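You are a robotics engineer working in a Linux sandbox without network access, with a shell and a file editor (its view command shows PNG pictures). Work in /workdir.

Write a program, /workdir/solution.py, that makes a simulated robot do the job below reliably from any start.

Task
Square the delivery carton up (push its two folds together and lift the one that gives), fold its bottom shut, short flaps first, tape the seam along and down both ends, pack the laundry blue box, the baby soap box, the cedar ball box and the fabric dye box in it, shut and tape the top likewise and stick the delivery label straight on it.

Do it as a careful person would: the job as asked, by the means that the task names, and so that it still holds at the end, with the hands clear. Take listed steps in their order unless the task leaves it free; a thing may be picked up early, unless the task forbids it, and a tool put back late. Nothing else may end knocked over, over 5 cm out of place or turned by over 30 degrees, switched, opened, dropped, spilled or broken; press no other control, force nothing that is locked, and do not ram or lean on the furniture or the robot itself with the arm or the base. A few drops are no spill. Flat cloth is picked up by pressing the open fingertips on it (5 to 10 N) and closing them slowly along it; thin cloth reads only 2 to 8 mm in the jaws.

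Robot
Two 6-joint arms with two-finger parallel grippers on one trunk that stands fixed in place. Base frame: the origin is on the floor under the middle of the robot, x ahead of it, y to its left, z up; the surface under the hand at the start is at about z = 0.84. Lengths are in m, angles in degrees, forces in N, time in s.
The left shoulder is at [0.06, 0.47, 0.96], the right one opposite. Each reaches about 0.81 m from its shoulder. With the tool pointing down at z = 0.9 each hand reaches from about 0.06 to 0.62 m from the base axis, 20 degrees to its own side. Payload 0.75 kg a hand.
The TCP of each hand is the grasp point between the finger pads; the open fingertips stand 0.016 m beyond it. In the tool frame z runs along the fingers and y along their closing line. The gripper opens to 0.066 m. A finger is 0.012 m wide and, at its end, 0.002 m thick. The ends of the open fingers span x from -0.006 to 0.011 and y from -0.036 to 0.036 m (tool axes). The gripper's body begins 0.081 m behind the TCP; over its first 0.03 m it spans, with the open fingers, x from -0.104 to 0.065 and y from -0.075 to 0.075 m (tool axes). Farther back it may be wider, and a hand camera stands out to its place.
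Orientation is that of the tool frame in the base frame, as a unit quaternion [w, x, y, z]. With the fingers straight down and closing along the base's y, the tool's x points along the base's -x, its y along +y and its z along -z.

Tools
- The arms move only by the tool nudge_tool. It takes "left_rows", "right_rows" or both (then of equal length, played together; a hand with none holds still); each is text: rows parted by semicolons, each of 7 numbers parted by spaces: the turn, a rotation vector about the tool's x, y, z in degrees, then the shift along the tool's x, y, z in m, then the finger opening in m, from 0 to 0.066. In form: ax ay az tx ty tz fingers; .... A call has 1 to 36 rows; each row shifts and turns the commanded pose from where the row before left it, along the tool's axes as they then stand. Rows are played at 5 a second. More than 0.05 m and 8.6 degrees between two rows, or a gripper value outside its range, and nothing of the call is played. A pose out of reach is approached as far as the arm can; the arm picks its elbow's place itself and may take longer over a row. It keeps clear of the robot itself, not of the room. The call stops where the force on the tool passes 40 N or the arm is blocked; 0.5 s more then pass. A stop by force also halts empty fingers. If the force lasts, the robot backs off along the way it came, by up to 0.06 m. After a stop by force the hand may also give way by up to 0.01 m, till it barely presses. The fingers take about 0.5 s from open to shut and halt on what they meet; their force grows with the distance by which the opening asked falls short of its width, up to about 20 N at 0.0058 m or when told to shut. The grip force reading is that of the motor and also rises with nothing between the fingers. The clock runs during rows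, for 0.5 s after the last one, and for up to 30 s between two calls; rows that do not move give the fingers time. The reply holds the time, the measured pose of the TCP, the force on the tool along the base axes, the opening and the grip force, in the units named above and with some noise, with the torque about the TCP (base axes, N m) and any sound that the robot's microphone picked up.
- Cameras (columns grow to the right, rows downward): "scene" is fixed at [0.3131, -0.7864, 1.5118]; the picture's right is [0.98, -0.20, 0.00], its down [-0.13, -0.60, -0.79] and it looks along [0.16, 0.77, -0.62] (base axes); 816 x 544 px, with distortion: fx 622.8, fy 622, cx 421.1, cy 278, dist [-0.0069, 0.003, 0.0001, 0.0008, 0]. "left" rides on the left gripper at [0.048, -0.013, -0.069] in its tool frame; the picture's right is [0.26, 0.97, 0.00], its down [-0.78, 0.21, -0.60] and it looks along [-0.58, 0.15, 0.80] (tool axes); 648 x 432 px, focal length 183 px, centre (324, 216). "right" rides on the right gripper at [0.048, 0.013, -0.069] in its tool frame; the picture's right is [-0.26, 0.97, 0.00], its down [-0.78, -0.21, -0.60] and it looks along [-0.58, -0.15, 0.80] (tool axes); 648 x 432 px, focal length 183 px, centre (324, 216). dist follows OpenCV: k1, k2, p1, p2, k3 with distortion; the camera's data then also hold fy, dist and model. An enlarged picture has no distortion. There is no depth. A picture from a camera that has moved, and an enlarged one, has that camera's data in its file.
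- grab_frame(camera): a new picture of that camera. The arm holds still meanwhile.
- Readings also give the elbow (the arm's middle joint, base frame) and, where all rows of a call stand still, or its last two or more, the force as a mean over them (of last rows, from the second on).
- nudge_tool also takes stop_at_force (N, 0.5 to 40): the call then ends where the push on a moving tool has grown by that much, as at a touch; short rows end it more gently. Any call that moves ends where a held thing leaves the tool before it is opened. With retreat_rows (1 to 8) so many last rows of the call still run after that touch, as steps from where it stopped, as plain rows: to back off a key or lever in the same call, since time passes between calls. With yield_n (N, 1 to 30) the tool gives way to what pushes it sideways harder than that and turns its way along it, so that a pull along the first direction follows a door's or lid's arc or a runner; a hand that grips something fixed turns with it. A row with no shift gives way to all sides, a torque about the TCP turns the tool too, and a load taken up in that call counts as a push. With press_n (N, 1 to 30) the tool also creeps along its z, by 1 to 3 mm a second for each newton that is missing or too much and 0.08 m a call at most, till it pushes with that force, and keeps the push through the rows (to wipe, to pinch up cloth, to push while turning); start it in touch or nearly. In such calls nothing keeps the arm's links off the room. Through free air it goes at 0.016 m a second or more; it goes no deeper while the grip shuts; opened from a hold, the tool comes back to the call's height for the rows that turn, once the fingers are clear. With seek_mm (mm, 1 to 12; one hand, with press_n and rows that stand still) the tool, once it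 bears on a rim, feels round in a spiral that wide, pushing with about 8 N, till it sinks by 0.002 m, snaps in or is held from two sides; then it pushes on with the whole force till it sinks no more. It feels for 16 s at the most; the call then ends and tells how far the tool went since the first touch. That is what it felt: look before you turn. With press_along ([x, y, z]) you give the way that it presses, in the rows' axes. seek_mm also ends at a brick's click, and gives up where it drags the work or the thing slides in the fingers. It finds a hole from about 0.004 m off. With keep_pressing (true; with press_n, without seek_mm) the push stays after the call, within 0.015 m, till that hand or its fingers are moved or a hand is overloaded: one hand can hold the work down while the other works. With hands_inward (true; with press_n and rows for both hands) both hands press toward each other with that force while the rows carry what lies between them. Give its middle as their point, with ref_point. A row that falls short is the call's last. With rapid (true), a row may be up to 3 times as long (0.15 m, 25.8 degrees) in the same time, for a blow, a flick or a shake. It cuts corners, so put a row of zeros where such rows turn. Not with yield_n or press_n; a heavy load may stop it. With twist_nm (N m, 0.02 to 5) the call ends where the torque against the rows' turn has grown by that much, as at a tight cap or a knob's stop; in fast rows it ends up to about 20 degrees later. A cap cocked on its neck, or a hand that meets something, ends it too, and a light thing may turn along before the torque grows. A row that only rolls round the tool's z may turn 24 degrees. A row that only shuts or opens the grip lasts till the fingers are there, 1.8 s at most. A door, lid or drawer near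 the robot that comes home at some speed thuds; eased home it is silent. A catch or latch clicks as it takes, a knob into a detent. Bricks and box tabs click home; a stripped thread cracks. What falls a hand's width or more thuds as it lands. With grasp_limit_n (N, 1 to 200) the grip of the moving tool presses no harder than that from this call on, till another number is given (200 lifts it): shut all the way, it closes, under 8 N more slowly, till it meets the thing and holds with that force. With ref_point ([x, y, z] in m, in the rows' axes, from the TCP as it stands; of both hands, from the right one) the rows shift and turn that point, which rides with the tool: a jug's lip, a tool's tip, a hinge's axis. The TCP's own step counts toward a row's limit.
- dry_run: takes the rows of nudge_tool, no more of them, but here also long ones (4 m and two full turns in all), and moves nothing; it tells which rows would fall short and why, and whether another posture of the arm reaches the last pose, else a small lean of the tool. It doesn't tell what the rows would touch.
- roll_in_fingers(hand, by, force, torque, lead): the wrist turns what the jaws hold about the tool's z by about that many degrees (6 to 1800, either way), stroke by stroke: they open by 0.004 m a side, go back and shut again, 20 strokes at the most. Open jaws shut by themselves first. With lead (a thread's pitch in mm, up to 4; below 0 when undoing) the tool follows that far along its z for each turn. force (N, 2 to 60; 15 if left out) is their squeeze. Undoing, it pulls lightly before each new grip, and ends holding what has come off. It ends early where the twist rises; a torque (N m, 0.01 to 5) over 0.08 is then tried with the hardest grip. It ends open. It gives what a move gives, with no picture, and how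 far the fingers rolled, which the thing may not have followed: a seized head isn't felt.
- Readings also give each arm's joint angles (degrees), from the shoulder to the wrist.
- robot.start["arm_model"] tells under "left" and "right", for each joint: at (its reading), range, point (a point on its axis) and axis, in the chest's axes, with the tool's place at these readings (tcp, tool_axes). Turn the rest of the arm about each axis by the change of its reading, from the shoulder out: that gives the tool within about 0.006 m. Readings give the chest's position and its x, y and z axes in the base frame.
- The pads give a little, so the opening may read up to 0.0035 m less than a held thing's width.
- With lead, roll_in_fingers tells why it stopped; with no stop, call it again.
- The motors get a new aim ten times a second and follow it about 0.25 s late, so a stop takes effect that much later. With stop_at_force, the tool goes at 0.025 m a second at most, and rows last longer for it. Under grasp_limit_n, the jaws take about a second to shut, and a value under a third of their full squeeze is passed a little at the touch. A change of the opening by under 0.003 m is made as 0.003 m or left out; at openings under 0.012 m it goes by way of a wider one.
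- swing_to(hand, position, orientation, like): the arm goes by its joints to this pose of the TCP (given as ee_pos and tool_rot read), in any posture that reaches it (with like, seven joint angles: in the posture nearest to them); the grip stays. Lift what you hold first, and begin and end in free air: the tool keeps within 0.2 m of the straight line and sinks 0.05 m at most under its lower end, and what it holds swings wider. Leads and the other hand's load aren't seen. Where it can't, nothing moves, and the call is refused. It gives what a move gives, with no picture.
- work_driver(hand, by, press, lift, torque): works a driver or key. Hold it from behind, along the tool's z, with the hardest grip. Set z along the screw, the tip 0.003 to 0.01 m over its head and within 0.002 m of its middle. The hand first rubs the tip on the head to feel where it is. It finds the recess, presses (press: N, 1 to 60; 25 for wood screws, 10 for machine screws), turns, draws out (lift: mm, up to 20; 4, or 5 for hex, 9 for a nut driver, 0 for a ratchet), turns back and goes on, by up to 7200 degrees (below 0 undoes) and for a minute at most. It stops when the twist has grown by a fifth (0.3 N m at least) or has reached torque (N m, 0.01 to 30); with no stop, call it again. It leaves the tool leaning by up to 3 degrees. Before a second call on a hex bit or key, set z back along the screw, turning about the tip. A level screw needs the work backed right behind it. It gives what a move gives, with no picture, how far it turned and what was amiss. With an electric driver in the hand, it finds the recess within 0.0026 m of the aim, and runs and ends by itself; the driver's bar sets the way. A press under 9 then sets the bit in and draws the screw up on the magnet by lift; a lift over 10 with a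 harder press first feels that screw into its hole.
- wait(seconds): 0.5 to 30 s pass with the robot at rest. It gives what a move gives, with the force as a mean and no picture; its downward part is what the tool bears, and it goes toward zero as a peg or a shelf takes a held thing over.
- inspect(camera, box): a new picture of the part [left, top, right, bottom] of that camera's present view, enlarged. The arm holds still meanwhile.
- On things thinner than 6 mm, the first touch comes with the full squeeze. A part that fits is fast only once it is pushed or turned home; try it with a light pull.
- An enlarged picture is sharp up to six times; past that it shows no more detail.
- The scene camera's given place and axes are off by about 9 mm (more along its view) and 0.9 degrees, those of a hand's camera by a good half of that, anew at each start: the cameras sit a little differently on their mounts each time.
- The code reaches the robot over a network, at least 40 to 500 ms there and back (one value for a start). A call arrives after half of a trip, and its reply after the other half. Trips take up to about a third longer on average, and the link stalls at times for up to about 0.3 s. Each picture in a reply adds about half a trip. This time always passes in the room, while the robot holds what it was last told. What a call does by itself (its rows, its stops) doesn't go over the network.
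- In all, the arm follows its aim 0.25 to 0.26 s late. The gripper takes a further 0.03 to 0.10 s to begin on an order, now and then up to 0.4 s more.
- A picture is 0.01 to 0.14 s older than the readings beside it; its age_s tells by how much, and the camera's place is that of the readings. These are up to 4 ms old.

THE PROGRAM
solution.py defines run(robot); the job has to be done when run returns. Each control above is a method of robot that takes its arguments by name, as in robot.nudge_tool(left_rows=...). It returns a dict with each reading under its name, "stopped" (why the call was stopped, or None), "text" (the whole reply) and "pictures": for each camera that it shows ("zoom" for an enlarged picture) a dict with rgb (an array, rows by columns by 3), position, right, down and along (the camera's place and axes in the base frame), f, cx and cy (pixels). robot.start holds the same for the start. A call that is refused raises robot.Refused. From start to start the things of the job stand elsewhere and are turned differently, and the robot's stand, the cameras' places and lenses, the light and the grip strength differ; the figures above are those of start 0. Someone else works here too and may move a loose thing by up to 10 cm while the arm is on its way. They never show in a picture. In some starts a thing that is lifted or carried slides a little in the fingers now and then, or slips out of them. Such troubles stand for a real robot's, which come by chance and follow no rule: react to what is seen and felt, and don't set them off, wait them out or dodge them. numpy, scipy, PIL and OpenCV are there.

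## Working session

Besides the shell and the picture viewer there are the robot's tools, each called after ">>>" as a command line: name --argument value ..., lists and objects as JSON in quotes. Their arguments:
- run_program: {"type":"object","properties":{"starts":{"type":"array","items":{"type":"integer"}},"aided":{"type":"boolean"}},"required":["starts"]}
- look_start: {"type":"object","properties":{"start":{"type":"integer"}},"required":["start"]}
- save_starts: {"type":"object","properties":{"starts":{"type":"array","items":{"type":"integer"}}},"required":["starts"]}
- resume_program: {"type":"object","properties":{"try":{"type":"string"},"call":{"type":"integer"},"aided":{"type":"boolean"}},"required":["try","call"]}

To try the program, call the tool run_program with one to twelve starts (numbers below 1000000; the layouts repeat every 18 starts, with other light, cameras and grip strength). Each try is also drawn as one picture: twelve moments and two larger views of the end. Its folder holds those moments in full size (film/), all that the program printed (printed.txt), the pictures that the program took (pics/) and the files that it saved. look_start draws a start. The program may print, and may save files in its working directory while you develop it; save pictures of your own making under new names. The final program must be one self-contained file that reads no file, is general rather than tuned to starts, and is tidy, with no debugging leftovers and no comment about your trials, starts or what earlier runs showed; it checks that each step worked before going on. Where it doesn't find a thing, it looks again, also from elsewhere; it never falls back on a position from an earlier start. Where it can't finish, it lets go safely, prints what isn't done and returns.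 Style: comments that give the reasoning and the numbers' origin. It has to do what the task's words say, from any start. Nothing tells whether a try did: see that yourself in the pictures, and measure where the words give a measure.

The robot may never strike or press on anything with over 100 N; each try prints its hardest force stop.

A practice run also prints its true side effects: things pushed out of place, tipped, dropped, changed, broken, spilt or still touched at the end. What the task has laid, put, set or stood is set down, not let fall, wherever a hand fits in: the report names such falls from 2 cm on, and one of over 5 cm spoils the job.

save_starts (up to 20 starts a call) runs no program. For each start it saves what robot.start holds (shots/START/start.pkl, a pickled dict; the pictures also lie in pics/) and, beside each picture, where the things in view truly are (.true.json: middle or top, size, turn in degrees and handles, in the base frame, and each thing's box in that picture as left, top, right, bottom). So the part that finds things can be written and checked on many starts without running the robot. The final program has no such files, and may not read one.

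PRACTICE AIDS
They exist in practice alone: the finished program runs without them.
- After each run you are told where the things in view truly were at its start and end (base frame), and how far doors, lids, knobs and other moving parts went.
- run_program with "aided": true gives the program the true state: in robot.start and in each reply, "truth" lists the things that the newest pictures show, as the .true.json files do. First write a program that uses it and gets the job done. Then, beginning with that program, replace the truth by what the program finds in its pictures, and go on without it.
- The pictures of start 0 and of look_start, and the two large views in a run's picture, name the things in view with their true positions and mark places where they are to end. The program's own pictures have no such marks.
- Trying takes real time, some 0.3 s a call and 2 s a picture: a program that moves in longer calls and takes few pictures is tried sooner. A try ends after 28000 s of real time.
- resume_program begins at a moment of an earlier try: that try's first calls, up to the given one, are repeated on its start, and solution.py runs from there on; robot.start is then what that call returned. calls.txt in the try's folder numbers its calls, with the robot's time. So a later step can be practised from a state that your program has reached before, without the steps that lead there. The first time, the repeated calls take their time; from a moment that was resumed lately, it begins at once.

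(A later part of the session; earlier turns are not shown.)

```bash
cd /workdir; cat src/a_geom.py src/b_arm.py src/c_things.py src/d_ways.py
```

```text
import itertools
import math
import re

import cv2
import numpy as np
from scipy.ndimage import gaussian_filter1d, map_coordinates
from scipy.optimize import least_squares

# ---------------------------------------------------------------- geometry

X, Y, Z = np.eye(3)
EYE = np.eye(3)


class Trouble(Exception):
    """A step could not be done or did not hold."""


class Stopped(Trouble):
    """The robot ended a move early."""


def vec(*values):
    return np.array(values, float)


def norm(v):
    return float(np.linalg.norm(v))


def unit(v):
    return np.asarray(v, float) / norm(v)


def sind(a):
    return math.sin(math.radians(a))


def cosd(a):
    return math.cos(math.radians(a))


def wrap(a, period=360.0):
    return (a + period / 2) % period - period / 2


def heading(v):
    return math.degrees(math.atan2(v[1], v[0]))


def turn(rotvec):
    """Rotation matrix of a rotation vector given in degrees."""
    return cv2.Rodrigues(np.radians(np.asarray(rotvec, float)))[0]


def turn_of(R):
    """Rotation vector of a matrix, in degrees."""
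    s = vec(R[2, 1] - R[1, 2], R[0, 2] - R[2, 0], R[1, 0] - R[0, 1]) / 2
    c = (np.trace(R) - 1) / 2
    if c > -0.9:
        return np.degrees(s * (math.atan2(norm(s), c) / norm(s) if norm(s) > 1e-12 else 1.0))
    return np.degrees(cv2.Rodrigues(R)[0].ravel())


def rot_z(a):
    c, s = cosd(a), sind(a)
    return np.array([[c, -s, 0], [s, c, 0], [0, 0, 1.0]])


def rot_y(a):
    c, s = cosd(a), sind(a)
    return np.array([[c, 0, s], [0, 1.0, 0], [-s, 0, c]])


def rot_x(a):
    c, s = cosd(a), sind(a)
    return np.array([[1.0, 0, 0], [0, c, -s], [0, s, c]])


def from_quat(q):
    s = norm(q[1:])
    return turn(np.asarray(q[1:]) / s * 2 * math.degrees(math.atan2(s, q[0]))) if s > 1e-9 else EYE


def to_quat(R):
    v = turn_of(R)
    a = norm(v)
    return [cosd(a / 2)] + [float(c) for c in v / max(a, 1e-9) * sind(a / 2)]


def aim(azimuth, dip, roll=0.0):
    """Tool axes with the fingers toward `azimuth`, `dip` below level; at roll 0 the jaws close level."""
    return rot_z(azimuth) @ rot_y(90 + dip) @ rot_z(roll)


def axes(z, y):
    """Tool axes with the fingers along z, closing as nearly along y as can be."""
    z = unit(z)
    y = unit(y - z * (y @ z))
    return np.column_stack([np.cross(y, z), y, z])


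class Pose:
    """A place p and axes R. `a * b` chains two poses, `a(points)` maps points."""

    def __init__(self, p=(0, 0, 0), R=EYE):
        self.p, self.R = np.asarray(p, float), R

    def __mul__(self, other):
        return Pose(self.p + self.R @ other.p, self.R @ other.R)

    def __call__(self, points):
        return np.asarray(points, float) @ self.R.T + self.p

    def __add__(self, shift):
        return Pose(self.p + shift, self.R)

    def __sub__(self, shift):
        return Pose(self.p - shift, self.R)

    def inv(self):
        return Pose(-self.R.T @ self.p, self.R.T)

    def ahead(self, distance):
        return self + self.R[:, 2] * distance

    def turned(self, rotvec, about):
        R = turn(rotvec)
        return Pose(about + R @ (self.p - about), R @ self.R)

    def toward(self, other, share):
        return Pose(self.p + (other.p - self.p) * share, self.R @ turn(turn_of(self.R.T @ other.R) * share))


CORNERS = np.array(list(itertools.product((-1, 1), repeat=3)), float)
EDGES = [(a, b) for a in range(8) for b in range(a + 1, 8) if np.abs(CORNERS[a] - CORNERS[b]).sum() == 2]


def block(centre, size, R=EYE):
    """The eight corners of a cuboid; things are modelled as arrays of these."""
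    return np.asarray(centre, float) + (CORNERS * np.asarray(size) / 2) @ R.T


def span(x, y, z):
    return block([np.mean(x), np.mean(y), np.mean(z)], [x[1] - x[0], y[1] - y[0], z[1] - z[0]])


def half_axes(blocks):
    return np.stack([blocks[:, 4] - blocks[:, 0], blocks[:, 2] - blocks[:, 0], blocks[:, 1] - blocks[:, 0]], 1) / 2


def ray_hits(origin, points, blocks, limit=np.inf):
    """Whether each ray from origin through a point meets a block within `limit` times its length."""
    if not len(blocks) or not len(points):
        return np.zeros(len(points), bool)
    E = half_axes(blocks)
    E = E / (E * E).sum(2, keepdims=True)
    start = np.einsum('bij,bj->bi', E, origin - blocks.mean(1))[:, None]
    step = (points - origin) @ E.transpose(0, 2, 1)
    step = np.where(np.abs(step) < 1e-9, 1e-9, step)
    t0, t1 = (-1 - start) / step, (1 - start) / step
    near, far = np.minimum(t0, t1).max(2), np.maximum(t0, t1).min(2)
    return ((near < far) & (far > 0) & (near < limit)).any(0)


def distances(points, blocks):
    """Signed distance of every point from every block: an array of blocks by points."""
    E = half_axes(blocks)
    half = np.linalg.norm(E, axis=2)
    d = np.abs((points[None] - blocks.mean(1)[:, None]) @ (E / half[..., None]).transpose(0, 2, 1)) - half[:, None]
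    return np.linalg.norm(np.maximum(d, 0), axis=2) + np.minimum(d.max(2), 0)
from a_geom import *
# ---------------------------------------------------------------- the arms

# Link lengths and joint ranges as robot.start["arm_model"] gives them, taken back to all joints at zero.
UPPER_ARM, FOREARM, HAND = vec(0.0595, 0, 0.3), 0.3, 0.2
JOINT_LOW, JOINT_HIGH = vec(-175, -104, 2, -175, -105, -175), vec(175, 70, 178, 175, 126, 175)
LINKS = ((rot_z, 2, 0 * X), (rot_y, 1, 0 * X), (rot_y, 1, UPPER_ARM), (rot_z, 2, 0.2 * Z), (rot_y, 1, 0.1 * Z),
         (rot_z, 2, 0.07 * Z))
# Mass (kg) and its centre for the links after the waist: typical for an arm of this build.
MASSES = ((1, 0.80, vec(0.02, 0, 0.227)), (2, 0.39, 0.105 * Z), (3, 0.27, 0.05 * Z), (4, 0.13, 0.047 * Z),
          (5, 0.60, vec(-0.015, 0, 0.045)))
# A joint rests off its command by SAG per N m of weight, and trails it by STICK plus DRAG per N m
# (degrees, fitted to the readings against the commands).
SAG = vec(0.31, 0.22, 0.12, 0.55, 0.25, 0.3)
STICK = vec(0.16, 0.50, 0.35, 0.22, 0.26, 0.19)
DRAG = vec(0, 0.10, 0.04, 0, 0, 0)
OPEN = 0.066
TIP = 0.016  # the fingertips stand this far beyond the TCP
# Beyond this distance from shoulder to wrist, the joints' friction alone reads as 40 N and stops the arm.
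REACH = 0.555
# A finger, measured in pictures. Per row: the tool's z, half its width, and where its inner and its outer face are.
FINGER = np.array([(TIP, 0.006, 0, 0.002), (0.006, 0.009, 0.001, 0.007), (-0.006, 0.013, 0.002, 0.012),
                   (-0.02, 0.017, 0.004, 0.018), (-0.035, 0.021, 0.005, 0.024), (-0.05, 0.027, 0.007, 0.027),
                   (-0.07, 0.021, 0.007, 0.027)])


def tip(point, R):
    """The tool's pose that puts the fingertips at a point."""
    return Pose(point - R[:, 2] * TIP, R)


def finger_points(opening, steps=1):
    """Points on both fingers, in tool axes."""
    rings = np.array([[(0.002 + sx * wide, sy * (opening / 2 + y), z) for y in (inner, outer) for sx in (-1, 0, 1)
                       for sy in (-1, 1)] for z, wide, inner, outer in FINGER])
    return np.concatenate([np.linspace(a, b, steps + 1)[1:] for a, b in zip(rings, rings[1:])] + [rings[:1]]).reshape(-1, 3)


# The finger rail, the motor, the camera block on its bracket, and the wrist (tool axes, measured in pictures).
HAND_BLOCKS = np.array([span((-0.025, 0.027), (-0.075, 0.075), (-0.097, -0.072)),
                        span((-0.038, 0.015), (-0.035, 0.035), (-0.13, -0.08)),
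                        span((-0.07, -0.035), (-0.02, 0.02), (-0.132, -0.108)),
                        span((-0.107, -0.064), (-0.023, 0.023), (-0.135, -0.09)),
                        span((-0.025, 0.025), (-0.03, 0.03), (-0.2, -0.13))])


def edge_points(blocks, step=0.018):
    points = []
    for B in blocks:
        for a, b in EDGES:
            points += list(np.linspace(B[a], B[b], 2 + int(norm(B[a] - B[b]) / step)))
    return np.unique(np.round(points, 5), axis=0)


def rod(a, b, width):
    along = unit(b - a)
    return block((a + b) / 2, (width, width, norm(b - a)), axes(along, X if abs(along[0]) < 0.9 else Y))


class Arm:
    """One arm. Poses and joint angles here are true ones; `error` is what the motors' readings lack."""

    def __init__(self, name):
        self.name = name
        self.side = 1 if name == 'left' else -1
        self.shoulder = vec(0.06, 0.47 * self.side, 0.96)
        self.signs = vec(-self.side, 1, 1, -self.side, 1, -self.side)  # the left arm's roll joints count backward
        self.error = np.zeros(6)
        self.base = self.drawn = Pose(self.shoulder)  # where the arm truly stands, and where its controller has it
        self.mount = np.zeros(6)  # the hand camera's shift (mm) and turn (degrees) on its mount
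        stalk = span((0.025, 0.064), (-0.013 * self.side - 0.012, -0.013 * self.side + 0.012), (-0.088, -0.064))
        self.blocks = np.concatenate([HAND_BLOCKS, [stalk]])
        self.body = edge_points(self.blocks)
        self.load = None  # (mass, centre in tool axes) of what is carried
        self.grip = OPEN
        self.trail = np.zeros(6)  # per joint, from -1 to 1: the way it last moved
        self.trim = np.zeros(6)  # what the model of sag and friction lacks at the present place
        self.read = self.q = self.pose = self.force = self.opening = self.goal = self.q_goal = self.sent = None

    def frames(self, q, base=None):
        """Each joint's point, the axes after it and its own axis; and the tool's pose."""
        p, R, joints = (base or self.base).p, (base or self.base).R, []
        for angle, (rot, axis, offset) in zip(q, LINKS):
            p = p + R @ offset
            R = R @ rot(angle)
            joints.append((p, R, R[:, axis]))
        return joints, Pose(p + R[:, 2] * (HAND - 0.07), R)

    def forward(self, q, base=None):
        return self.frames(q, base)[1]

    def stretch(self, pose):
        """Distance from shoulder to wrist; the arm is straight at 0.606 m."""
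        return norm(pose.p - pose.R[:, 2] * HAND - self.shoulder)

    def postures(self, pose, margin=0.0):
        """The joint angles that give this pose, elbow up: none, one or two."""
        pose = self.base.inv() * pose
        w = pose.p - pose.R[:, 2] * HAND
        upper = norm(UPPER_ARM)
        c = (w @ w - upper ** 2 - FOREARM ** 2) / (2 * upper * FOREARM)
        if abs(c) > 1:
            return []
        bend, crank = math.acos(c), math.atan2(UPPER_ARM[0], UPPER_ARM[2])
        lean = math.atan2(math.hypot(w[0], w[1]), w[2]) - math.atan2(FOREARM * math.sin(bend), upper + FOREARM * c)
        arm = np.degrees([math.atan2(w[1], w[0]), lean - crank, bend + crank])
        M = (rot_z(arm[0]) @ rot_y(arm[1] + arm[2])).T @ pose.R
        found = [np.r_[arm, np.degrees([math.atan2(s * M[1, 2], s * M[0, 2]),
                                        math.atan2(s * math.hypot(M[0, 2], M[1, 2]), M[2, 2]),
                                        math.atan2(s * M[2, 1], -s * M[2, 0])])] for s in (1, -1)]
        return [q for q in found if (q - self.error > JOINT_LOW + margin).all()
                and (q - self.error < JOINT_HIGH - margin).all()]

    def posture(self, pose, like):
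        return min(self.postures(pose, 1.0), key=lambda q: np.abs(q - like).sum(), default=None)

    def courses(self, poses, margin=4.0):
        """The ways to go through all these poses without a jump of the joints: each a list of postures."""
        found = []
        for q in self.postures(poses[0], margin):
            way = [q]
            for pose in poses[1:]:
                way += [q for q in self.postures(pose, margin) if np.abs(q - way[-1]).max() < 45][:1]
            if len(way) == len(poses):
                found.append(way)
        return found

    def with_roll(self, pose, q):
        """The posture near q that keeps q's forearm roll, has the fingertips where `pose` has them, and its axes
        as nearly as that allows."""
        def miss(change):
            at = self.forward(q + np.insert(change, 3, 0))
            return np.r_[(at.ahead(TIP).p - pose.ahead(TIP).p) * 3000, turn_of(at.R @ pose.R.T)]

        return q + np.insert(least_squares(miss, np.zeros(5)).x, 3, 0)

    def weight(self, q):
        """The torque of gravity about each joint."""
        joints, tool = self.frames(q)
        masses = [(link, mass, joints[link][0] + joints[link][1] @ centre) for link, mass, centre in MASSES]
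        if self.load:
            masses.append((5, self.load[0], tool(self.load[1])))
        return vec(*[sum(9.81 * mass * (axis[1] * (at[0] - p[0]) - axis[0] * (at[1] - p[1]))
                         for link, mass, at in masses if link >= j) for j, (p, _, axis) in enumerate(joints)])

    def command(self, q):
        """The pose to command so that the arm truly comes to q, against its sag and friction."""
        torque = self.weight(q)
        lead = self.trail * (STICK + DRAG * np.abs(torque)) - SAG * torque + self.trim
        return self.forward(q - self.error + lead, self.drawn)

    def pressing(self, pose, force):
        """The pose to aim for so that the fingertips, kept at `pose` by what they touch, push with `force`."""
        q = self.posture(pose, self.q_goal)
        if q is None:
            return pose
        at = pose.ahead(TIP).p
        return self.forward(q + SAG * vec(*[axis @ np.cross(at - p, force) for p, _, axis in self.frames(q)[0]]))

    def points(self, pose, opening=None, fingers=True):
        tips = finger_points(self.grip if opening is None else opening)
        return pose(np.concatenate([self.body, tips]) if fingers else self.body)

    def limbs(self, q):
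        """Upper arm, forearm and wrist housing as blocks."""
        joints = self.frames(q)[0]
        elbow, wrist, R = joints[2][0], joints[4][0], joints[3][1]
        return np.array([rod(self.shoulder, elbow, 0.07), rod(elbow, wrist, 0.055),
                         block(wrist + R @ vec(0, 0, -0.015), (0.075, 0.085, 0.09), R)])

    def solid(self, q, opening=None):
        """The whole arm as blocks."""
        half = (self.grip if opening is None else opening) / 2
        fingers = [span((0.002 - wide, 0.002 + wide), sorted((s * (half + inner), s * (half + outer))), z)
                   for s in (-1, 1) for wide, inner, outer, z in ((0.011, 0, 0.009, (0, TIP)),
                                                                  (0.019, 0.002, 0.02, (-0.028, 0)),
                                                                  (0.027, 0.004, 0.027, (-0.072, -0.028)))]
        return np.concatenate([self.limbs(q), self.forward(q)(np.concatenate([self.blocks, fingers]))])


class Rig:
    """Both arms, driven in true poses."""

    def __init__(self, robot):
        self.robot = robot
        self.left, self.right = self.arms = Arm('left'), Arm('right')
        self.reply = None
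        self.mount = np.zeros(6)  # the scene camera's shift (mm) and turn (degrees)
        self.tints = dict.fromkeys(('scene', 'left', 'right'), (1, 1, 1))
        self.take(robot.start)
        for arm in self.arms:
            arm.grip = arm.opening
            self.adopt(arm)

    def take(self, reply):
< truncated lines 368-410 >
... pose = (arm.posture(pose, arm.q_goal), pose) if isinstance(pose, Pose) else (pose, arm.forward(pose))
        if q is None or (np.abs(q - arm.q_goal).max() > 60 and abs(q[4]) > 22):
            raise Trouble(f'the {arm.name} hand cannot reach {pose.p.round(3)}')
        step = q - arm.q_goal
        if abs(step[3]) > 20:  # with the wrist nearly straight, the forearm has to roll far; it does so in stages
            first = self.rows(arm, arm.with_roll(pose, arm.q_goal + step * 18 / abs(step[3])), grip)
            return first + self.rows(arm, pose, grip)
        arm.trail = np.clip(arm.trail + step / 0.12, -1, 1)
        arm.trim = arm.trim * math.exp(-np.abs(step).max() / 25)
        sent = arm.command(q)
        local = arm.sent.inv() * sent
        arm.goal, arm.q_goal, arm.sent, arm.grip = pose, q, sent, grip
        spin = turn_of(local.R)
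        parts = math.ceil(max(norm(local.p) / 0.048, norm(spin) / 8.3, 1e-6))
        return ['%.4f %.4f %.4f %.6f %.6f %.6f %.4f' % (*spin / parts, *turn(-spin * k / parts) @ local.p / parts, grip)
                for k in range(parts)]

    def move(self, ways, speed=0.12, spin=30.0, hold=0, **options):
        """Move each arm through its list of poses, the arms' legs in step. A number in a list sets the jaws."""
        ways = {arm: way if isinstance(way, list) else [way] for arm, way in ways.items()}
        state = {arm: (arm.goal, arm.grip) for arm in ways}
        paths = {arm: [] for arm in ways}
        for leg in range(max(map(len, ways.values()))):
            ends, count = {}, 1
            for arm, way in ways.items():
                item = way[min(leg, len(way) - 1)]
                pose, grip = state[arm]
                ends[arm] = (item if isinstance(item, tuple) else (item, grip) if isinstance(item, Pose)
                             else (pose, item))
                step = pose.inv() * ends[arm][0]
                count = max(count, math.ceil(5 * max(norm(step.p) / speed, norm(turn_of(step.R)) / spin) - 1e-6),
                            3 if ends[arm][1] != grip else 1)
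            for arm in ways:
                paths[arm] += [(state[arm][0].toward(ends[arm][0], k / count), ends[arm][1])
                               for k in range(1, count + 1)]
            state = ends
        steps = [{arm: paths[arm][k] for arm in ways} for k in range(len(paths[next(iter(ways))]))]
        steps += steps[-1:] * hold
        for _ in range(4):
            done, stop = self.play(steps, options)
            if not stop:
                return
            # A flap that slides off a finger is also told as a held thing leaving; that is no reason to end.
            if 'left the tool' not in stop or any(arm.load for arm in ways):
                break
            steps = steps[done:]
        raise Stopped(f'a move was stopped: {stop}')

    def follow(self, ways, **options):
        """Play postures, one a row: for ways on which a wrist goes straight, where poses would be ambiguous."""
        stop = self.play([{arm: (q, arm.grip) for arm, q in zip(ways, postures)} for postures in zip(*ways.values())],
                         options)[1]
        if stop:
            raise Stopped(f'a move was stopped: {stop}')

    def play(self, steps, options):
        """Send the steps, 36 rows a call. Returns how many were done, and why the rest was not."""
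        arms = list(steps[0])
        saved = [dict(vars(arm)) for arm in arms]
        rows, owner = {arm: [] for arm in arms}, []
        try:
            for index, step in enumerate(steps):
                some = {arm: self.rows(arm, *step[arm]) for arm in arms}
                count = max(map(len, some.values()))
                owner += [index] * count
                for arm in arms:
                    rows[arm] += some[arm] + ['0 0 0 0 0 0 %.4f' % arm.grip] * (count - len(some[arm]))
        except Trouble:
            for arm, state in zip(arms, saved):
                vars(arm).update(state)
            raise
        for first in range(0, len(owner), 36):
            text = {arm.name + '_rows': '; '.join(rows[arm][first:first + 36]) for arm in arms}
            reply = self.take(self.robot.nudge_tool(**text, **options))
            short = re.search(r'hand out of reach.*', reply['text'])
            stop = reply['stopped'] or short and short[0]
            if stop:
                row = re.search(r'row (\d+)', stop)
                done = owner[min(first + (int(row[1]) - 1 if row else 0), len(owner) - 1)]
                for arm in arms:
                    self.adopt(arm)
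                    arm.grip = steps[done][arm][1]
                return done, stop
        return len(steps), None

    def settle(self, *arms, within=0.0012, tries=3):
        """In free air: take out what the readings still lack of the goal."""
        for _ in range(tries):
            off = [arm for arm in arms if norm(arm.goal.p - arm.pose.p) > within]
            if not off:
                return
            for arm in off:
                lack = arm.q_goal - arm.q
                lack = np.where(np.abs(lack) > 0.07, np.clip(lack, -2, 2), 0)
                onward = lack * arm.trail > 0.5 * np.abs(lack)
                arm.trim = arm.trim + np.where(onward, lack, 0)
                arm.trail = np.where(lack != 0, np.sign(lack), arm.trail)
            self.move({arm: arm.goal for arm in off})
from b_arm import *
# ---------------------------------------------------------------- the things

TABLE = 0.84
CARD = 0.0035
LONG, WIDE, FLAP = 0.22, 0.15, 0.076  # the carton inside, and the length of its flaps
HINGE = (0.0505, 0.0467)  # the long and the short flaps' creases, from the middle of the walls
END, SIDE, LID = LONG / 2 + CARD, WIDE / 2 + CARD, HINGE[0] + CARD / 2  # half the shut carton's outside
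BOTTOM, TOP = 0, 1
FAR, RIGHT, NEAR, LEFT = range(4)  # the walls, as the carton stands before the robot


class Carton:
    """Four walls and eight flaps. Its axes: x along the seam, z from bottom to top, from the middle of the walls.

    Walls count round from the one that starts on the table. `shear` is 2 degrees flat and 90 square;
    a flap is at 0 in line with its wall and at 90 shut."""

    name, colours, holder = 'carton', ['card', 'tape'], None

    def __init__(self, pose, shear=2.0, flaps=None):
        self.pose, self.shear = pose, shear
        self.flaps = np.zeros((2, 4)) if flaps is None else np.array(flaps, float)

    def walls(self):
        """Per wall: the middle of its card, its direction, its outward normal and its length."""
        side = vec(-cosd(self.shear), sind(self.shear), 0) * WIDE
        corners = [LONG / 2 * X - side / 2, -LONG / 2 * X - side / 2, -LONG / 2 * X + side / 2, LONG / 2 * X + side / 2]
        for a, b in zip(corners, corners[1:] + corners[:1]):
            along = unit(b - a)
            out = vec(-along[1], along[0], 0)
            yield (a + b) / 2 + out * CARD / 2, along, out, norm(b - a)

    def blocks(self):
        """Per wall three blocks: the wall, its bottom flap and its top flap."""
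        parts = []
        for i, (middle, along, out, length) in enumerate(self.walls()):
            parts.append(block(middle, (length, CARD, 2 * HINGE[i % 2]), np.column_stack([along, out, Z])))
            for end, up in ((BOTTOM, -Z), (TOP, Z)):
                c, s = cosd(self.flaps[end, i]), sind(self.flaps[end, i])
                parts.append(block(middle + up * HINGE[i % 2] + (up * c - out * s) * FLAP / 2,
                                   (length - 2 * CARD, CARD, FLAP),
                                   np.column_stack([along, out * c + up * s, up * c - out * s])))
        return self.pose(np.array(parts))

    def flap(self, wall, angle):
        """The axes of an upper flap at that angle: along its crease, out to its edge, out of its outer face."""
        middle, along, out, _ = list(self.walls())[wall]
        c, s = cosd(angle), sind(angle)
        return self.pose * Pose(middle + Z * HINGE[wall % 2], np.column_stack([along, Z * c - out * s, out * c + Z * s]))

    def touch(self, wall, angle, along, radius, R, opening, face=1):
        """The tool's pose with the fingers just touching an upper flap, on its outer (1) or inner (-1) face."""
        flap = self.flap(wall, angle)
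        pose = tip(flap((along, radius, 0)), R)
        points = (flap.inv() * pose)(finger_points(opening, 5))
        over = (np.abs(points[:, 0]) < (LONG, WIDE)[wall % 2] / 2 - CARD) & (np.abs(points[:, 1] - FLAP / 2) < FLAP / 2)
        return pose + flap.R[:, 2] * face * (CARD / 2 - (points[over, 2] * face).min())

    @property
    def lies(self):
        return abs(self.pose.R[2, 2]) < 0.5

    @property
    def seam(self):
        return heading(self.pose.R[:, 0])


LYING = np.column_stack([Y, Z, X])  # the lying carton's axes in those of its place


def lying(place, shear):
    """The carton lying on its long wall. `place` is the middle of that wall's underside; its x points to the top."""
    return Carton(place * Pose((0, -cosd(shear) * WIDE / 2, CARD + sind(shear) * WIDE / 2), LYING), shear)


def place_of(carton):
    return carton.pose * lying(Pose(), carton.shear).pose.inv()


# The tape gun's axes: x from the handle to the nose, y toward the roll, from the middle of its outline.
ROLLER, ROLLER_RADIUS = vec(0.141, -0.0495, 0), 0.0125
ROLL, ROLL_RADIUS = vec(0.035, 0.0085, 0), 0.054
HANDLE = vec(-0.072, -0.0165, 0)  # where it is held
GUN_BLOCKS = np.array([span((-0.153, -0.02), (-0.028, -0.005), (-0.015, 0.015)),
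                       span((-0.019, 0.089), (-0.046, 0.063), (-0.03, 0.03)),
                       span((0.089, 0.154), (-0.062, -0.01), (-0.03, 0.03))])
# What shows red or orange of it: the handle, and the roll as a prism of 20 sides.
GUN_SHAPE = np.array([span((-0.153, -0.029), (-0.0275, -0.0055), (-0.015, 0.015))]
                     + [block(ROLL, (1.99 * ROLL_RADIUS, 0.315 * ROLL_RADIUS, 0.048), rot_z(a)) for a in range(0, 180, 18)])
BOARD = 0.011  # the boards' thickness
LABEL = vec(0.114, 0.076, 0.0004)
FEEDER = vec(0.118, 0.12, 0.075)
GOODS = (('laundry blue box', 'blue', (0.07, 0.042, 0.036)), ('baby soap box', 'pink', (0.08, 0.046, 0.034)),
         ('cedar ball box', 'green', (0.074, 0.044, 0.038)), ('fabric dye box', 'purple', (0.066, 0.04, 0.032)))


class Thing:
    """A rigid thing: a cuboid of that size with x along its length, unless its parts are given."""

    def __init__(self, name, colours, size, parts=None, shape=None):
        self.name, self.colours, self.size = name, colours, vec(*size)
        self.parts = block((0, 0, 0), size)[None] if parts is None else parts
        self.shape = self.parts if shape is None else shape  # the parts that have its colours
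        self.pose = self.holder = self.in_hand = None

    def blocks(self):
        return (self.holder.pose * self.in_hand if self.holder else self.pose)(self.parts)
from c_things import *
# ---------------------------------------------------------------- ways through the room


def gap_to(arm, q, blocks, held=()):
    """How near the arm, and the points it holds (tool axes), come to any of the blocks."""
    joints, tool = arm.frames(q)
    elbow, wrist = joints[2][0], joints[4][0]
    near = blocks[distances(np.array([tool.p, wrist, (elbow + wrist) / 2]), blocks).min(1) < (0.35 if len(held) else 0.2)]
    if not len(near):
        return 0.06
    hand = arm.points(tool) if not len(held) else np.concatenate([arm.points(tool), tool(held)])
    # The forearm and the wrist count as a chain of balls.
    chain = np.concatenate([np.linspace(elbow, wrist, 9), np.linspace(wrist, tool.ahead(-0.13).p, 3)])
    radius = np.r_[[0.05], [0.035] * 5, [0.05] * 4, 0.04, 0.035]
    return min(distances(hand, near).min(), (distances(chain, near) - radius).min(), 0.06)


def find_way(arm, start, end, blocks, held=(), clear=0.025):
    """Joint postures from start to end, such that the straight joint moves between them are free."""
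    ends = [(q, arm.forward(q), min(clear, gap_to(arm, q, blocks, held) - 0.003)) for q in (start, end)]
    farthest = max([REACH] + [arm.stretch(pose) + 0.002 for _, pose, _ in ends])
    reach = vec(0.6, 0.6, 0.45, 0.2, 0.22, 0.11) * math.pi / 180  # how far a degree of each joint moves the hand

    def free(a, b):
        count = 2 + int(np.abs(a - b) @ reach / 0.02)
        for k in sorted(range(1, count), key=lambda k: -(k & -k)):
            q = a + (b - a) * k / count
            need = min([clear] + [gap + 0.15 * (np.abs(q - at) @ reach) for at, _, gap in ends])
            if gap_to(arm, q, blocks, held) < need:
                return False
        # swing_to refuses a way that strays 0.2 m from the straight line or sinks 0.05 m under its ends.
        p, r = arm.forward(a).p, arm.forward(b).p
        between = [(k, arm.forward(a + (b - a) * k).p) for k in (0.25, 0.5, 0.75)]
        return all(norm(m - p - (r - p) * k) < 0.17 and m[2] > min(p[2], r[2]) - 0.035 for k, m in between)

    if free(start, end):
        return [end]
    # Postures drawn back and up from each end, then ever more scattered ones, are tried as stations.
    random = np.random.default_rng(0)
    trees = [[(start, [])], [(end, [])]]
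    for attempt in range(400):
        side = attempt % 2
        root, path = trees[side][random.integers(len(trees[side])) if attempt > 12 else 0]
        pose = arm.forward(root)
        if attempt < 12:
            back, up = ((0.06, 0.06), (0, 0.1), (0.1, 0), (0.1, 0.15), (0, 0.22), (0.2, 0.2))[attempt // 2]
            q = arm.posture(pose.ahead(-back) + up * Z, root)
        else:
            q = arm.posture(pose + random.normal(0, 0.07, 3) + 0.05 * Z, root)
            if q is not None and attempt % 4 > 1:
                q = q + (trees[1 - side][0][0] - q) * vec(1, 0, 0, 1, 1, 1) * random.random(6)
        if (q is None or len(path) > 2 or arm.stretch(arm.forward(q)) > farthest
                or gap_to(arm, q, blocks, held) < clear or not free(root, q)):
            continue
        trees[side].append((q, path + [q]))
        for other, rest in sorted(trees[1 - side], key=lambda node: len(node[1]))[:8]:
            if free(q, other):
                first, second = (path + [q], rest) if side == 0 else (rest, path + [q])
                return first + second[::-1] + [end]
    return None


def travel(rig, arm, pose, blocks, like=None, held=()):
    """Bring the hand to a pose in free air, round the blocks and the other arm."""
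    other = rig.arms[arm is rig.left]
    blocks = np.concatenate([blocks, other.solid(other.q)])
    postures = arm.postures(pose, 2.0)
    if like is not None:
        postures = sorted(postures, key=lambda q: np.abs(q - like).sum())[:1]
    for end in sorted(postures, key=lambda q: np.abs(q - arm.q).sum()):
        way = find_way(arm, arm.q, end, blocks, held)
        if way:
            for q in way:
                rig.swing(arm, q)
            return
    raise Trouble(f'the {arm.name} hand has no free way to {pose.p.round(3)}')
```

```bash
cd /workdir; sed -n 190,240p src/b_arm.py; cat src/e_see.py src/f_calibrate.py
```

```text
        self.take(robot.start)
        for arm in self.arms:
            arm.grip = arm.opening
            self.adopt(arm)

    def take(self, reply):
        self.reply = reply
        for arm in self.arms:
            if arm.name + '_ee_pos' in reply:
                angles = reply[arm.name + '_joint angles']
                arm.read = vec(*angles[:2], *angles[3:]) * arm.signs
                arm.told = Pose(reply[arm.name + '_ee_pos'], from_quat(reply[arm.name + '_tool_rot']))
                arm.force = vec(*reply.get(arm.name + '_mean force', reply[arm.name + '_contact_force']))
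                arm.opening = reply[arm.name + '_opening']
            arm.q = arm.read + arm.error
            arm.pose = arm.forward(arm.q) + (arm.told.p - arm.forward(arm.read, arm.drawn).p)
        return reply

    def adopt(self, arm):
        """After a stop the command is not known; it is taken to be the one that holds the arm where it is."""
        arm.trail, arm.trim = np.zeros(6), np.zeros(6)
        arm.goal, arm.q_goal, arm.sent = arm.pose, arm.q, arm.command(arm.q)

    def swing(self, arm, q):
        """Go straight by the joints to a posture, through free air."""
        trail, arm.trail, arm.trim = arm.trail, np.clip((q - arm.q) / 2, -1, 1), np.zeros(6)
        sent, angles = arm.command(q), [float(a) for a in (q - arm.error) * arm.signs]
        try:
            reply = self.take(self.robot.swing_to(hand=arm.name, position=[float(c) for c in sent.p],
                                                  orientation=to_quat(sent.R), like=angles[:2] + [0.0] + angles[2:]))
        except self.robot.Refused as refusal:
            # It refuses wide arcs, and ways close by the other arm. Rows cannot pass the straight wrist.
            print('refused', arm.name, arm.q_goal.round(), q.round(), refusal)
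            arm.trail, far = trail, np.abs(q - arm.q_goal).max()
            if far < 60 and q[4] * arm.q_goal[4] > 0:
                return self.follow({arm: np.linspace(arm.q_goal, q, 2 + int(far / 5))[1:]})
            if far < 25:
                raise Stopped(f'the {arm.name} arm cannot swing: {refusal}')
            between = max((arm.q_goal + (q - arm.q_goal) * share for share in (0.4, 0.6)), key=lambda at: abs(at[4]))
            self.swing(arm, between)
            return self.swing(arm, q)
        arm.goal, arm.q_goal, arm.sent = arm.forward(q), q, sent
        if reply['stopped'] or norm(arm.pose.p - arm.goal.p) > 0.03:
            self.adopt(arm)
            raise Stopped(f'the {arm.name} arm was stopped on its way: {reply["stopped"]}')

    def rows(self, arm, pose, grip):
        """The rows of nudge_tool that take an arm on to a true pose, or to a posture."""
        q, pose = (arm.posture(pose, arm.q_goal), pose) if isinstance(pose, Pose) else (pose, arm.forward(pose))
        if q is None or (np.abs(q - arm.q_goal).max() > 60 and abs(q[4]) > 22):
            raise Trouble(f'the {arm.name} hand cannot reach {pose.p.round(3)}')
from d_ways import *
# ---------------------------------------------------------------- pictures

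# Colours as log(red/green) and log(blue/green), measured in pictures: the ends of the stretch that each takes up from
# light to shade, and how far it scatters. Then its least and most brightness; the table's white reads 180 to 255.
COLOURS = {
    'card': ((0.11, -0.22), (0.2, -0.33), 0.085, 22, 240),
    'tan': ((0.12, -0.25), (0.12, -0.25), 0.14, 60, 240),  # card, before a camera's cast is known
    'tape': ((0.29, -0.47), (0.43, -0.95), 0.12, 20, 240),
    'red': ((0.55, 0.02), (1.25, -0.12), 0.17, 20, 240),
    'blue': ((-0.33, 0.45), (-0.9, 0.85), 0.17, 20, 240),
    'pink': ((0.22, 0.16), (0.7, 0.42), 0.1, 30, 255),
    'green': ((-0.3, -0.25), (-0.8, -0.8), 0.15, 20, 240),
    'purple': ((0.17, 0.38), (0.45, 0.85), 0.12, 20, 255),
    'grey': ((-0.1, 0.09), (-0.12, 0.13), 0.075, 40, 150),
    'white': ((-0.02, 0.01), (-0.02, 0.02), 0.09, 140, 300),
    'dark': ((0, 0), (0, 0), 1.0, 1, 70),
}
CARD_TINT = vec(0.125, 0, -0.24)  # how card reads in a camera without a cast


def likeness(rgb, names):
    """From 0 to 1: how much colours look like one of those named."""
    log = np.log(rgb + 4)
    chroma, bright = log[..., ::2] - log[..., 1:2], rgb.mean(-1)
    best = 0
    for name in names:
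        start, end, scatter, darkest, brightest = COLOURS[name]
        way = vec(*end) - start
        off = chroma - start
        off = off - np.clip(off @ way / (way @ way + 1e-9), 0, 1)[..., None] * way
        lit = np.clip((bright / darkest - 0.8) / 0.3, 0, 1) * np.clip((1.1 - bright / brightest) / 0.2, 0, 1)
        best = np.maximum(best, lit / (1 + ((off * off).sum(-1) / scatter ** 2) ** 2))
    return best


def nudged(change, about):
    """The small motion given as a shift in mm and a turn in degrees about a point."""
    return Pose(change[:3] / 1000).turned(change[3:], about + change[:3] / 1000) if change.any() else Pose()


class View:
    """A picture, where its camera truly was, and what of the robot stood in its way."""

    def __init__(self, picture, rig, camera):
        self.camera, self.arm = camera, {arm.name: arm for arm in rig.arms}.get(camera)
        self.rig, self.states = rig, {arm: (arm.read, arm.opening) for arm in rig.arms}
        self.told = Pose(picture['position'], np.column_stack([picture[key] for key in ('right', 'down', 'along')]))
        if self.arm:
            self.told = self.arm.forward(self.arm.read, self.arm.drawn).inv() * self.told
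        self.focal = vec(picture['f'], picture.get('fy', picture['f']))
        self.centre, self.lens = vec(picture['cx'], picture['cy']) - 0.5, picture.get('dist')
        self.raw = cv2.GaussianBlur(picture['rgb'].astype(np.float32), (0, 0), 0.7)
        self.size = vec(*self.raw.shape[1::-1])
        self.update()

    def placed(self, mount, error=None, base=None):
        """The camera's pose, if it sits off by `mount`, its arm's readings lack `error` and the arm stands at `base`."""
        pose = nudged(mount, self.told.p) * self.told
        return self.arm.forward(self.states[self.arm][0] + error, base) * pose if self.arm else pose

    def update(self):
        """Work out colours, pose and hidden parts from the calibration as it now stands."""
        self.rgb = self.raw * np.float32(self.rig.tints[self.camera])
        self.pose = self.placed(self.arm.mount, self.arm.error) if self.arm else self.placed(self.rig.mount)
        self.hidden = np.concatenate([arm.solid(read + arm.error, opening)[-6 if arm is self.arm else 0:]
                                      for arm, (read, opening) in self.states.items()])

    def pixels(self, points, pose=None):
        pose = pose or self.pose
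        seen = (points - pose.p) @ pose.R
        flat = seen[..., :2] / np.maximum(seen[..., 2:], 1e-3)
        if self.lens is not None:
            (k1, k2, p1, p2, k3), r = self.lens, np.minimum((flat * flat).sum(-1, keepdims=True), 2)
            flat = flat * (1 + r * (k1 + r * (k2 + r * k3)) + 2 * (flat @ vec(p2, p1))[..., None]) + r * vec(p2, p1)
        return self.centre + self.focal * flat

    def inside(self, pixels):
        return ((pixels > 3) & (pixels < self.size - 4)).all(-1)

    def sees(self, points, blocks=()):
        hidden = np.concatenate([self.hidden, blocks]) if len(blocks) else self.hidden
        return self.inside(self.pixels(points)) & ~ray_hits(self.pose.p, points, hidden, 0.99)

    def sample(self, pixels, image=None):
        flat = pixels.reshape(-1, pixels.shape[-2], 2).astype(np.float32)
        values = cv2.remap(self.rgb if image is None else image, flat, None, cv2.INTER_LINEAR, borderMode=cv2.BORDER_REPLICATE)
        return values.reshape(pixels.shape[:-1] + values.shape[2:])


class Outline:
    """Points along the outline of some blocks as a camera sees it, each with the way out of it in the picture."""

    def __init__(self, view, blocks, others=(), step=0.008):
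        ends = np.array([(8 * i + a, 8 * i + b) for i in range(len(blocks)) for a, b in EDGES])
        corners = blocks.reshape(-1, 3)
        counts = (np.linalg.norm(corners[ends[:, 0]] - corners[ends[:, 1]], axis=1) / step + 0.3).astype(int)
        self.ends = np.repeat(ends, counts, 0)
        self.share = np.concatenate([(np.arange(n) + 0.5) / n for n in counts if n])[:, None]
        points, along = self.on(blocks), corners[self.ends[:, 1]] - corners[self.ends[:, 0]]
        eye = view.pose.p
        out = np.cross(along, points - eye)
        out /= np.linalg.norm(out, axis=1, keepdims=True) + 1e-12
        inward = ray_hits(eye, points + out * 0.0003, blocks)
        keep = inward != ray_hits(eye, points - out * 0.0003, blocks)
        out[inward] *= -1
        keep[keep] = ~ray_hits(eye, (points + out * 0.006)[keep], blocks)
        self.whole = keep.sum()
        for margin in (-0.003, 0.003):
            keep[keep] = view.sees((points + out * margin)[keep], others)
        self.view, self.ends, self.share, self.points, self.out = view, self.ends[keep], self.share[keep], points[keep], out[keep]
        at = view.pixels(self.points)
        normal = (view.pixels(self.points + along[keep] * 0.001) - at)[:, ::-1] * (1, -1)
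        normal /= np.linalg.norm(normal, axis=1, keepdims=True) + 1e-12
        across = ((view.pixels(self.points + self.out * 0.001) - at) * normal).sum(1)
        self.at, self.normal, self.scale = at, normal * np.sign(across)[:, None], np.abs(across) + 1e-3  # px a mm

    def on(self, blocks):
        corners = blocks.reshape(-1, 3)
        return corners[self.ends[:, 0]] * (1 - self.share) + corners[self.ends[:, 1]] * self.share

    def match(self, colours, reach):
        """Look up to `reach` mm across the outline for where the colour ends. Sets `edge` and `found`."""
        if not len(self.at):
            self.edge, self.found = self.at, np.zeros(0, bool)
            return self
        limit = np.clip(reach * self.scale, 2, 40)[:, None]
        steps = np.arange(-math.ceil(limit.max()) - 4, math.ceil(limit.max()) + 4.1, 0.5)
        line = self.at[:, None] + self.normal[:, None] * steps[:, None]
        rgb = sum(self.view.sample(line + (self.normal[:, ::-1] * (k, -k))[:, None]) for k in (-1.5, 0, 1.5)) / 3
        like = gaussian_filter1d(likeness(rgb, colours), 1.5, axis=1)
        drop = like[:, 4:-12] - like[:, 12:-4]
        best = (drop * (1 - 0.3 * np.abs(steps[8:-8]) / limit) * (np.abs(steps[8:-8]) <= limit)).argmax(1)
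        rows = np.arange(len(best))
        # The edge itself is where the colour is halfway between those on either side.
        near = rgb[rows[:, None], best[:, None] + np.arange(3, 14)]
        change = near[:, :2].mean(1) - near[:, -2:].mean(1)
        share = ((near - near[:, -2:].mean(1)[:, None]) * change[:, None]).sum(2) / ((change ** 2).sum(1)[:, None] + 1e-9)
        offset = steps[best + 8] - 2.75 + 0.5 * np.clip(share, 0, 1).sum(1)
        self.edge, self.found = self.at + self.normal * offset[:, None], drop[rows, best] > 0.4
        return self

    def misses(self, points, pose=None):
        """How many pixels the found edges lie outside these points."""
        return ((self.edge - self.view.pixels(points, pose)) * self.normal).sum(1)[self.found]


def solve(misses, values, spread, prior, tolerance, rounds=4):
    """Least squares that outliers pull little at. `misses` gives pixels; `spread` is how sure the prior is."""
    for _ in range(rounds):
        now = misses(values)
        slopes = np.array([(misses(values + step) - now) * 100 for step in np.diag(spread / 100)]).T
        # Neighbouring points of an outline err alike, so each counts as if it were good to 1.5 px only.
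        weight = 1 / (1 + (now / tolerance) ** 2) / max(1.5, tolerance) ** 2
        firmness = slopes.T * weight @ slopes + np.eye(len(values))
        values = values - spread * np.linalg.solve(firmness, slopes.T @ (weight * now) + (values - prior) / spread)
    return values, spread * np.sqrt(np.diag(np.linalg.inv(firmness)))


def fit(views, shape, prior, spread, colours, others=(), reaches=(14, 8, 4, 3), start=None, step=0.008):
    """Find the values for which the blocks `shape(values)` have the outline that the views show.

    Returns them, how sure each is, and the share of the visible outline that lies on an edge of the right colour."""
    count = len(prior)
    # Each camera may still be a little off: by 1 mm on a hand, and by 2.5 mm over the scene.
    spread = np.r_[spread, np.repeat([0.001 if view.arm else 0.0025 for view in views], 3)]
    prior = np.r_[prior, np.zeros(3 * len(views))]
    values = prior if start is None else np.r_[start, prior[count:]]
    for reach in reaches:
        blocks = shape(values[:count])
        outlines = [Outline(view, blocks, others, step).match(colours, reach) for view in views]

        def misses(values):
            blocks = shape(values[:count])
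            return np.concatenate([outline.misses(outline.on(blocks) + shift)
                                   for outline, shift in zip(outlines, values[count:].reshape(-1, 3))])

        values, doubt = solve(misses, values, spread, prior, max(0.6, reach / 6), 3)
    return values[:count], doubt[:count], (np.abs(misses(values)) < 1.3).sum() / max(sum(len(o.at) for o in outlines), 25)


def sweep_for(views, blocks, colours, reach, turns, others=(), step=0.008):
    """For each turn, the motion on the table that brings the blocks' outline best onto their colour; best first."""
    middle = blocks.mean((0, 1))
    line = np.arange(-round(reach / step), round(reach / step) + 1) * step
    shifts = np.array([(x, y, 0) for x in line for y in line])
    maps = [cv2.GaussianBlur(likeness(view.rgb, colours).astype(np.float32), (0, 0), 1.5) for view in views]
    found = []
    for angle in turns:
        motion, score = Pose().turned(angle * Z, middle), -0.1 * np.linalg.norm(shifts, axis=1)
        for view, image in zip(views, maps):
            outline = Outline(view, motion(blocks), others, step * 2)
            for side in (-1, 1) if len(outline.at) > 3 else ():
                at = view.pixels(outline.points + side * outline.out * step * 0.8 + shifts[:, None])
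                score = score - side * (view.sample(at, image) * view.inside(at)).sum(1) / outline.whole
        found.append((score.max(), motion + shifts[score.argmax()]))
    return [motion for _, motion in sorted(found, key=lambda pair: -pair[0])]


def spot(views, colours, corner, far_corner, height, size):
    """Where, at that height between two corners, a patch of about that size has most of the colours."""
    xs, ys = (np.arange(a, b, 0.008) for a, b in zip(corner, far_corner))
    points = np.array([(x, y, height) for x in xs for y in ys])
    total, count = 0, 1.0
    for view in views:
        seen = view.sees(points)
        total, count = total + seen * likeness(view.sample(view.pixels(points)), colours), count + seen
    score = cv2.blur((total / count).reshape(len(xs), len(ys)), (round(size / 0.008),) * 2)
    return points[score.argmax()]
from e_see import *
# ---------------------------------------------------------------- calibration


def on_table(values, height=TABLE):
    return Pose((values[0], values[1], height), rot_z(values[2]))


def flat_blocks(values):
    return lying(on_table(values), 2).blocks()


def tint_of(views, place):
    """The gains for red, green and blue that take a camera's cast out, judged by the flat carton at that place."""
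    points = place([(x, y, 0.01) for x in np.linspace(-0.1, 0.1, 9) for y in np.linspace(-0.23, 0.08, 13)])
    found = np.log(np.concatenate([view.sample(view.pixels(points), view.raw)[view.sees(points)] for view in views]) + 4)
    cast = np.median(found - found[:, 1:2], 0) - CARD_TINT if len(found) > 15 else 0 * X
    return np.exp(-np.clip(cast, -0.1, 0.1))


def calibrate(rig, views, place):
    """Find what the joints' readings lack and how the cameras sit, from the outline of the flat carton.

    `place` is roughly where that lies. Returns it better, and for each view the share of the outline that agrees."""
    # Per arm: the joints' zeros are off by about 2 degrees, the camera by half of the scene camera's stated 9 mm and
    # 0.9 degrees, and the foot by a few millimetres and tenths of a degree.
    spread = np.r_[np.tile([2.0] * 6 + [4.0] * 3 + [0.6] * 3 + [2.5] * 3 + [0.25] * 2, 2), [9.0] * 3, [0.9] * 3, 0.03, 0.03, 5]
    prior = values = np.r_[np.zeros(40), place]

    def settings(values):
        found = {None: (values[34:40],)}
        for arm, own in zip(rig.arms, (values[:17], values[17:34])):
            found[arm] = own[6:12], own[:6], nudged(np.r_[own[12:], 0], arm.shoulder) * arm.drawn
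        return found

    def adopt(values):
        rig.mount = values[34:40]
        for arm in rig.arms:
            arm.mount, arm.error, arm.base = settings(values)[arm]
        for camera in rig.tints:
            rig.tints[camera] = tint_of([view for view in views if view.camera == camera], on_table(values[40:]))
        for view in views:
            view.update()

    adopt(values)
    for reach in (None, 20, 10, 5, 3):
        blocks, outlines = flat_blocks(values[40:]), []
        for view in views:
            # At first a camera may be off by so much that the outline has to be searched for.
            seen = blocks if reach else sweep_for([view], blocks, ['card'], 0.064, (-8, -4, 0, 4, 8))[0](blocks)
            outlines.append(Outline(view, seen, step=0.012).match(['card', 'dark'], reach or 12))

        def misses(values):
            blocks, found = flat_blocks(values[40:]), settings(values)
            return np.concatenate([line.misses(line.on(blocks), line.view.placed(*found[line.view.arm]))
                                   for line in outlines])

        values = solve(misses, values, spread, prior, max(0.5, (reach or 36) / 6), 3)[0]
        adopt(values)
    blocks = flat_blocks(values[40:])
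    return values[40:], [(np.abs(line.misses(line.on(blocks))) < 1.3).sum() / max(len(line.at), 25) for line in outlines]


def calibration_postures(arm, target, blocks, count=9):
    """Postures as unlike each other as can be from which the hand's camera sees the target, in a handy order."""
    random, found = np.random.default_rng(0), []
    for _ in range(8000):
        R = aim(random.uniform(-130, 130), random.uniform(10, 100), random.choice([0, 0, 90, -90, 180]) + random.uniform(-30, 30))
        # A camera has a free view along the fingers and a little toward the camera block.
        sight = R @ unit(vec(-0.3, 0, 1) + random.uniform(-0.25, 0.25, 3))
        pose = Pose(target - sight * random.uniform(0.17, 0.4), R)
        if (len(found) < 200 and sight[2] < -0.5 and TABLE + 0.15 < pose.p[2] < TABLE + 0.33
                and arm.stretch(pose) < REACH - 0.01):
            found += [q for q in arm.postures(pose, 20) if 15 < q[4] < 100 and abs(q[3]) < 120
                      and gap_to(arm, q, blocks) > 0.04]
    if len(found) < 2 * count:
        raise Trouble(f'the {arm.name} hand cannot get a view of the carton')
    scaled = np.array(found) * vec(2, 2, 2, 0.7, 1, 0.7)
    apart = np.linalg.norm(scaled[:, None] - scaled, axis=2)
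    chosen = [0]
    while len(chosen) < count:
        chosen.append(apart[:, chosen].min(1).argmax())
    way = [arm.q]
    while chosen:
        chosen.sort(key=lambda index: -np.abs(found[index] - way[-1]).max())
        way.append(found[chosen.pop()])
    return way[1:]
```

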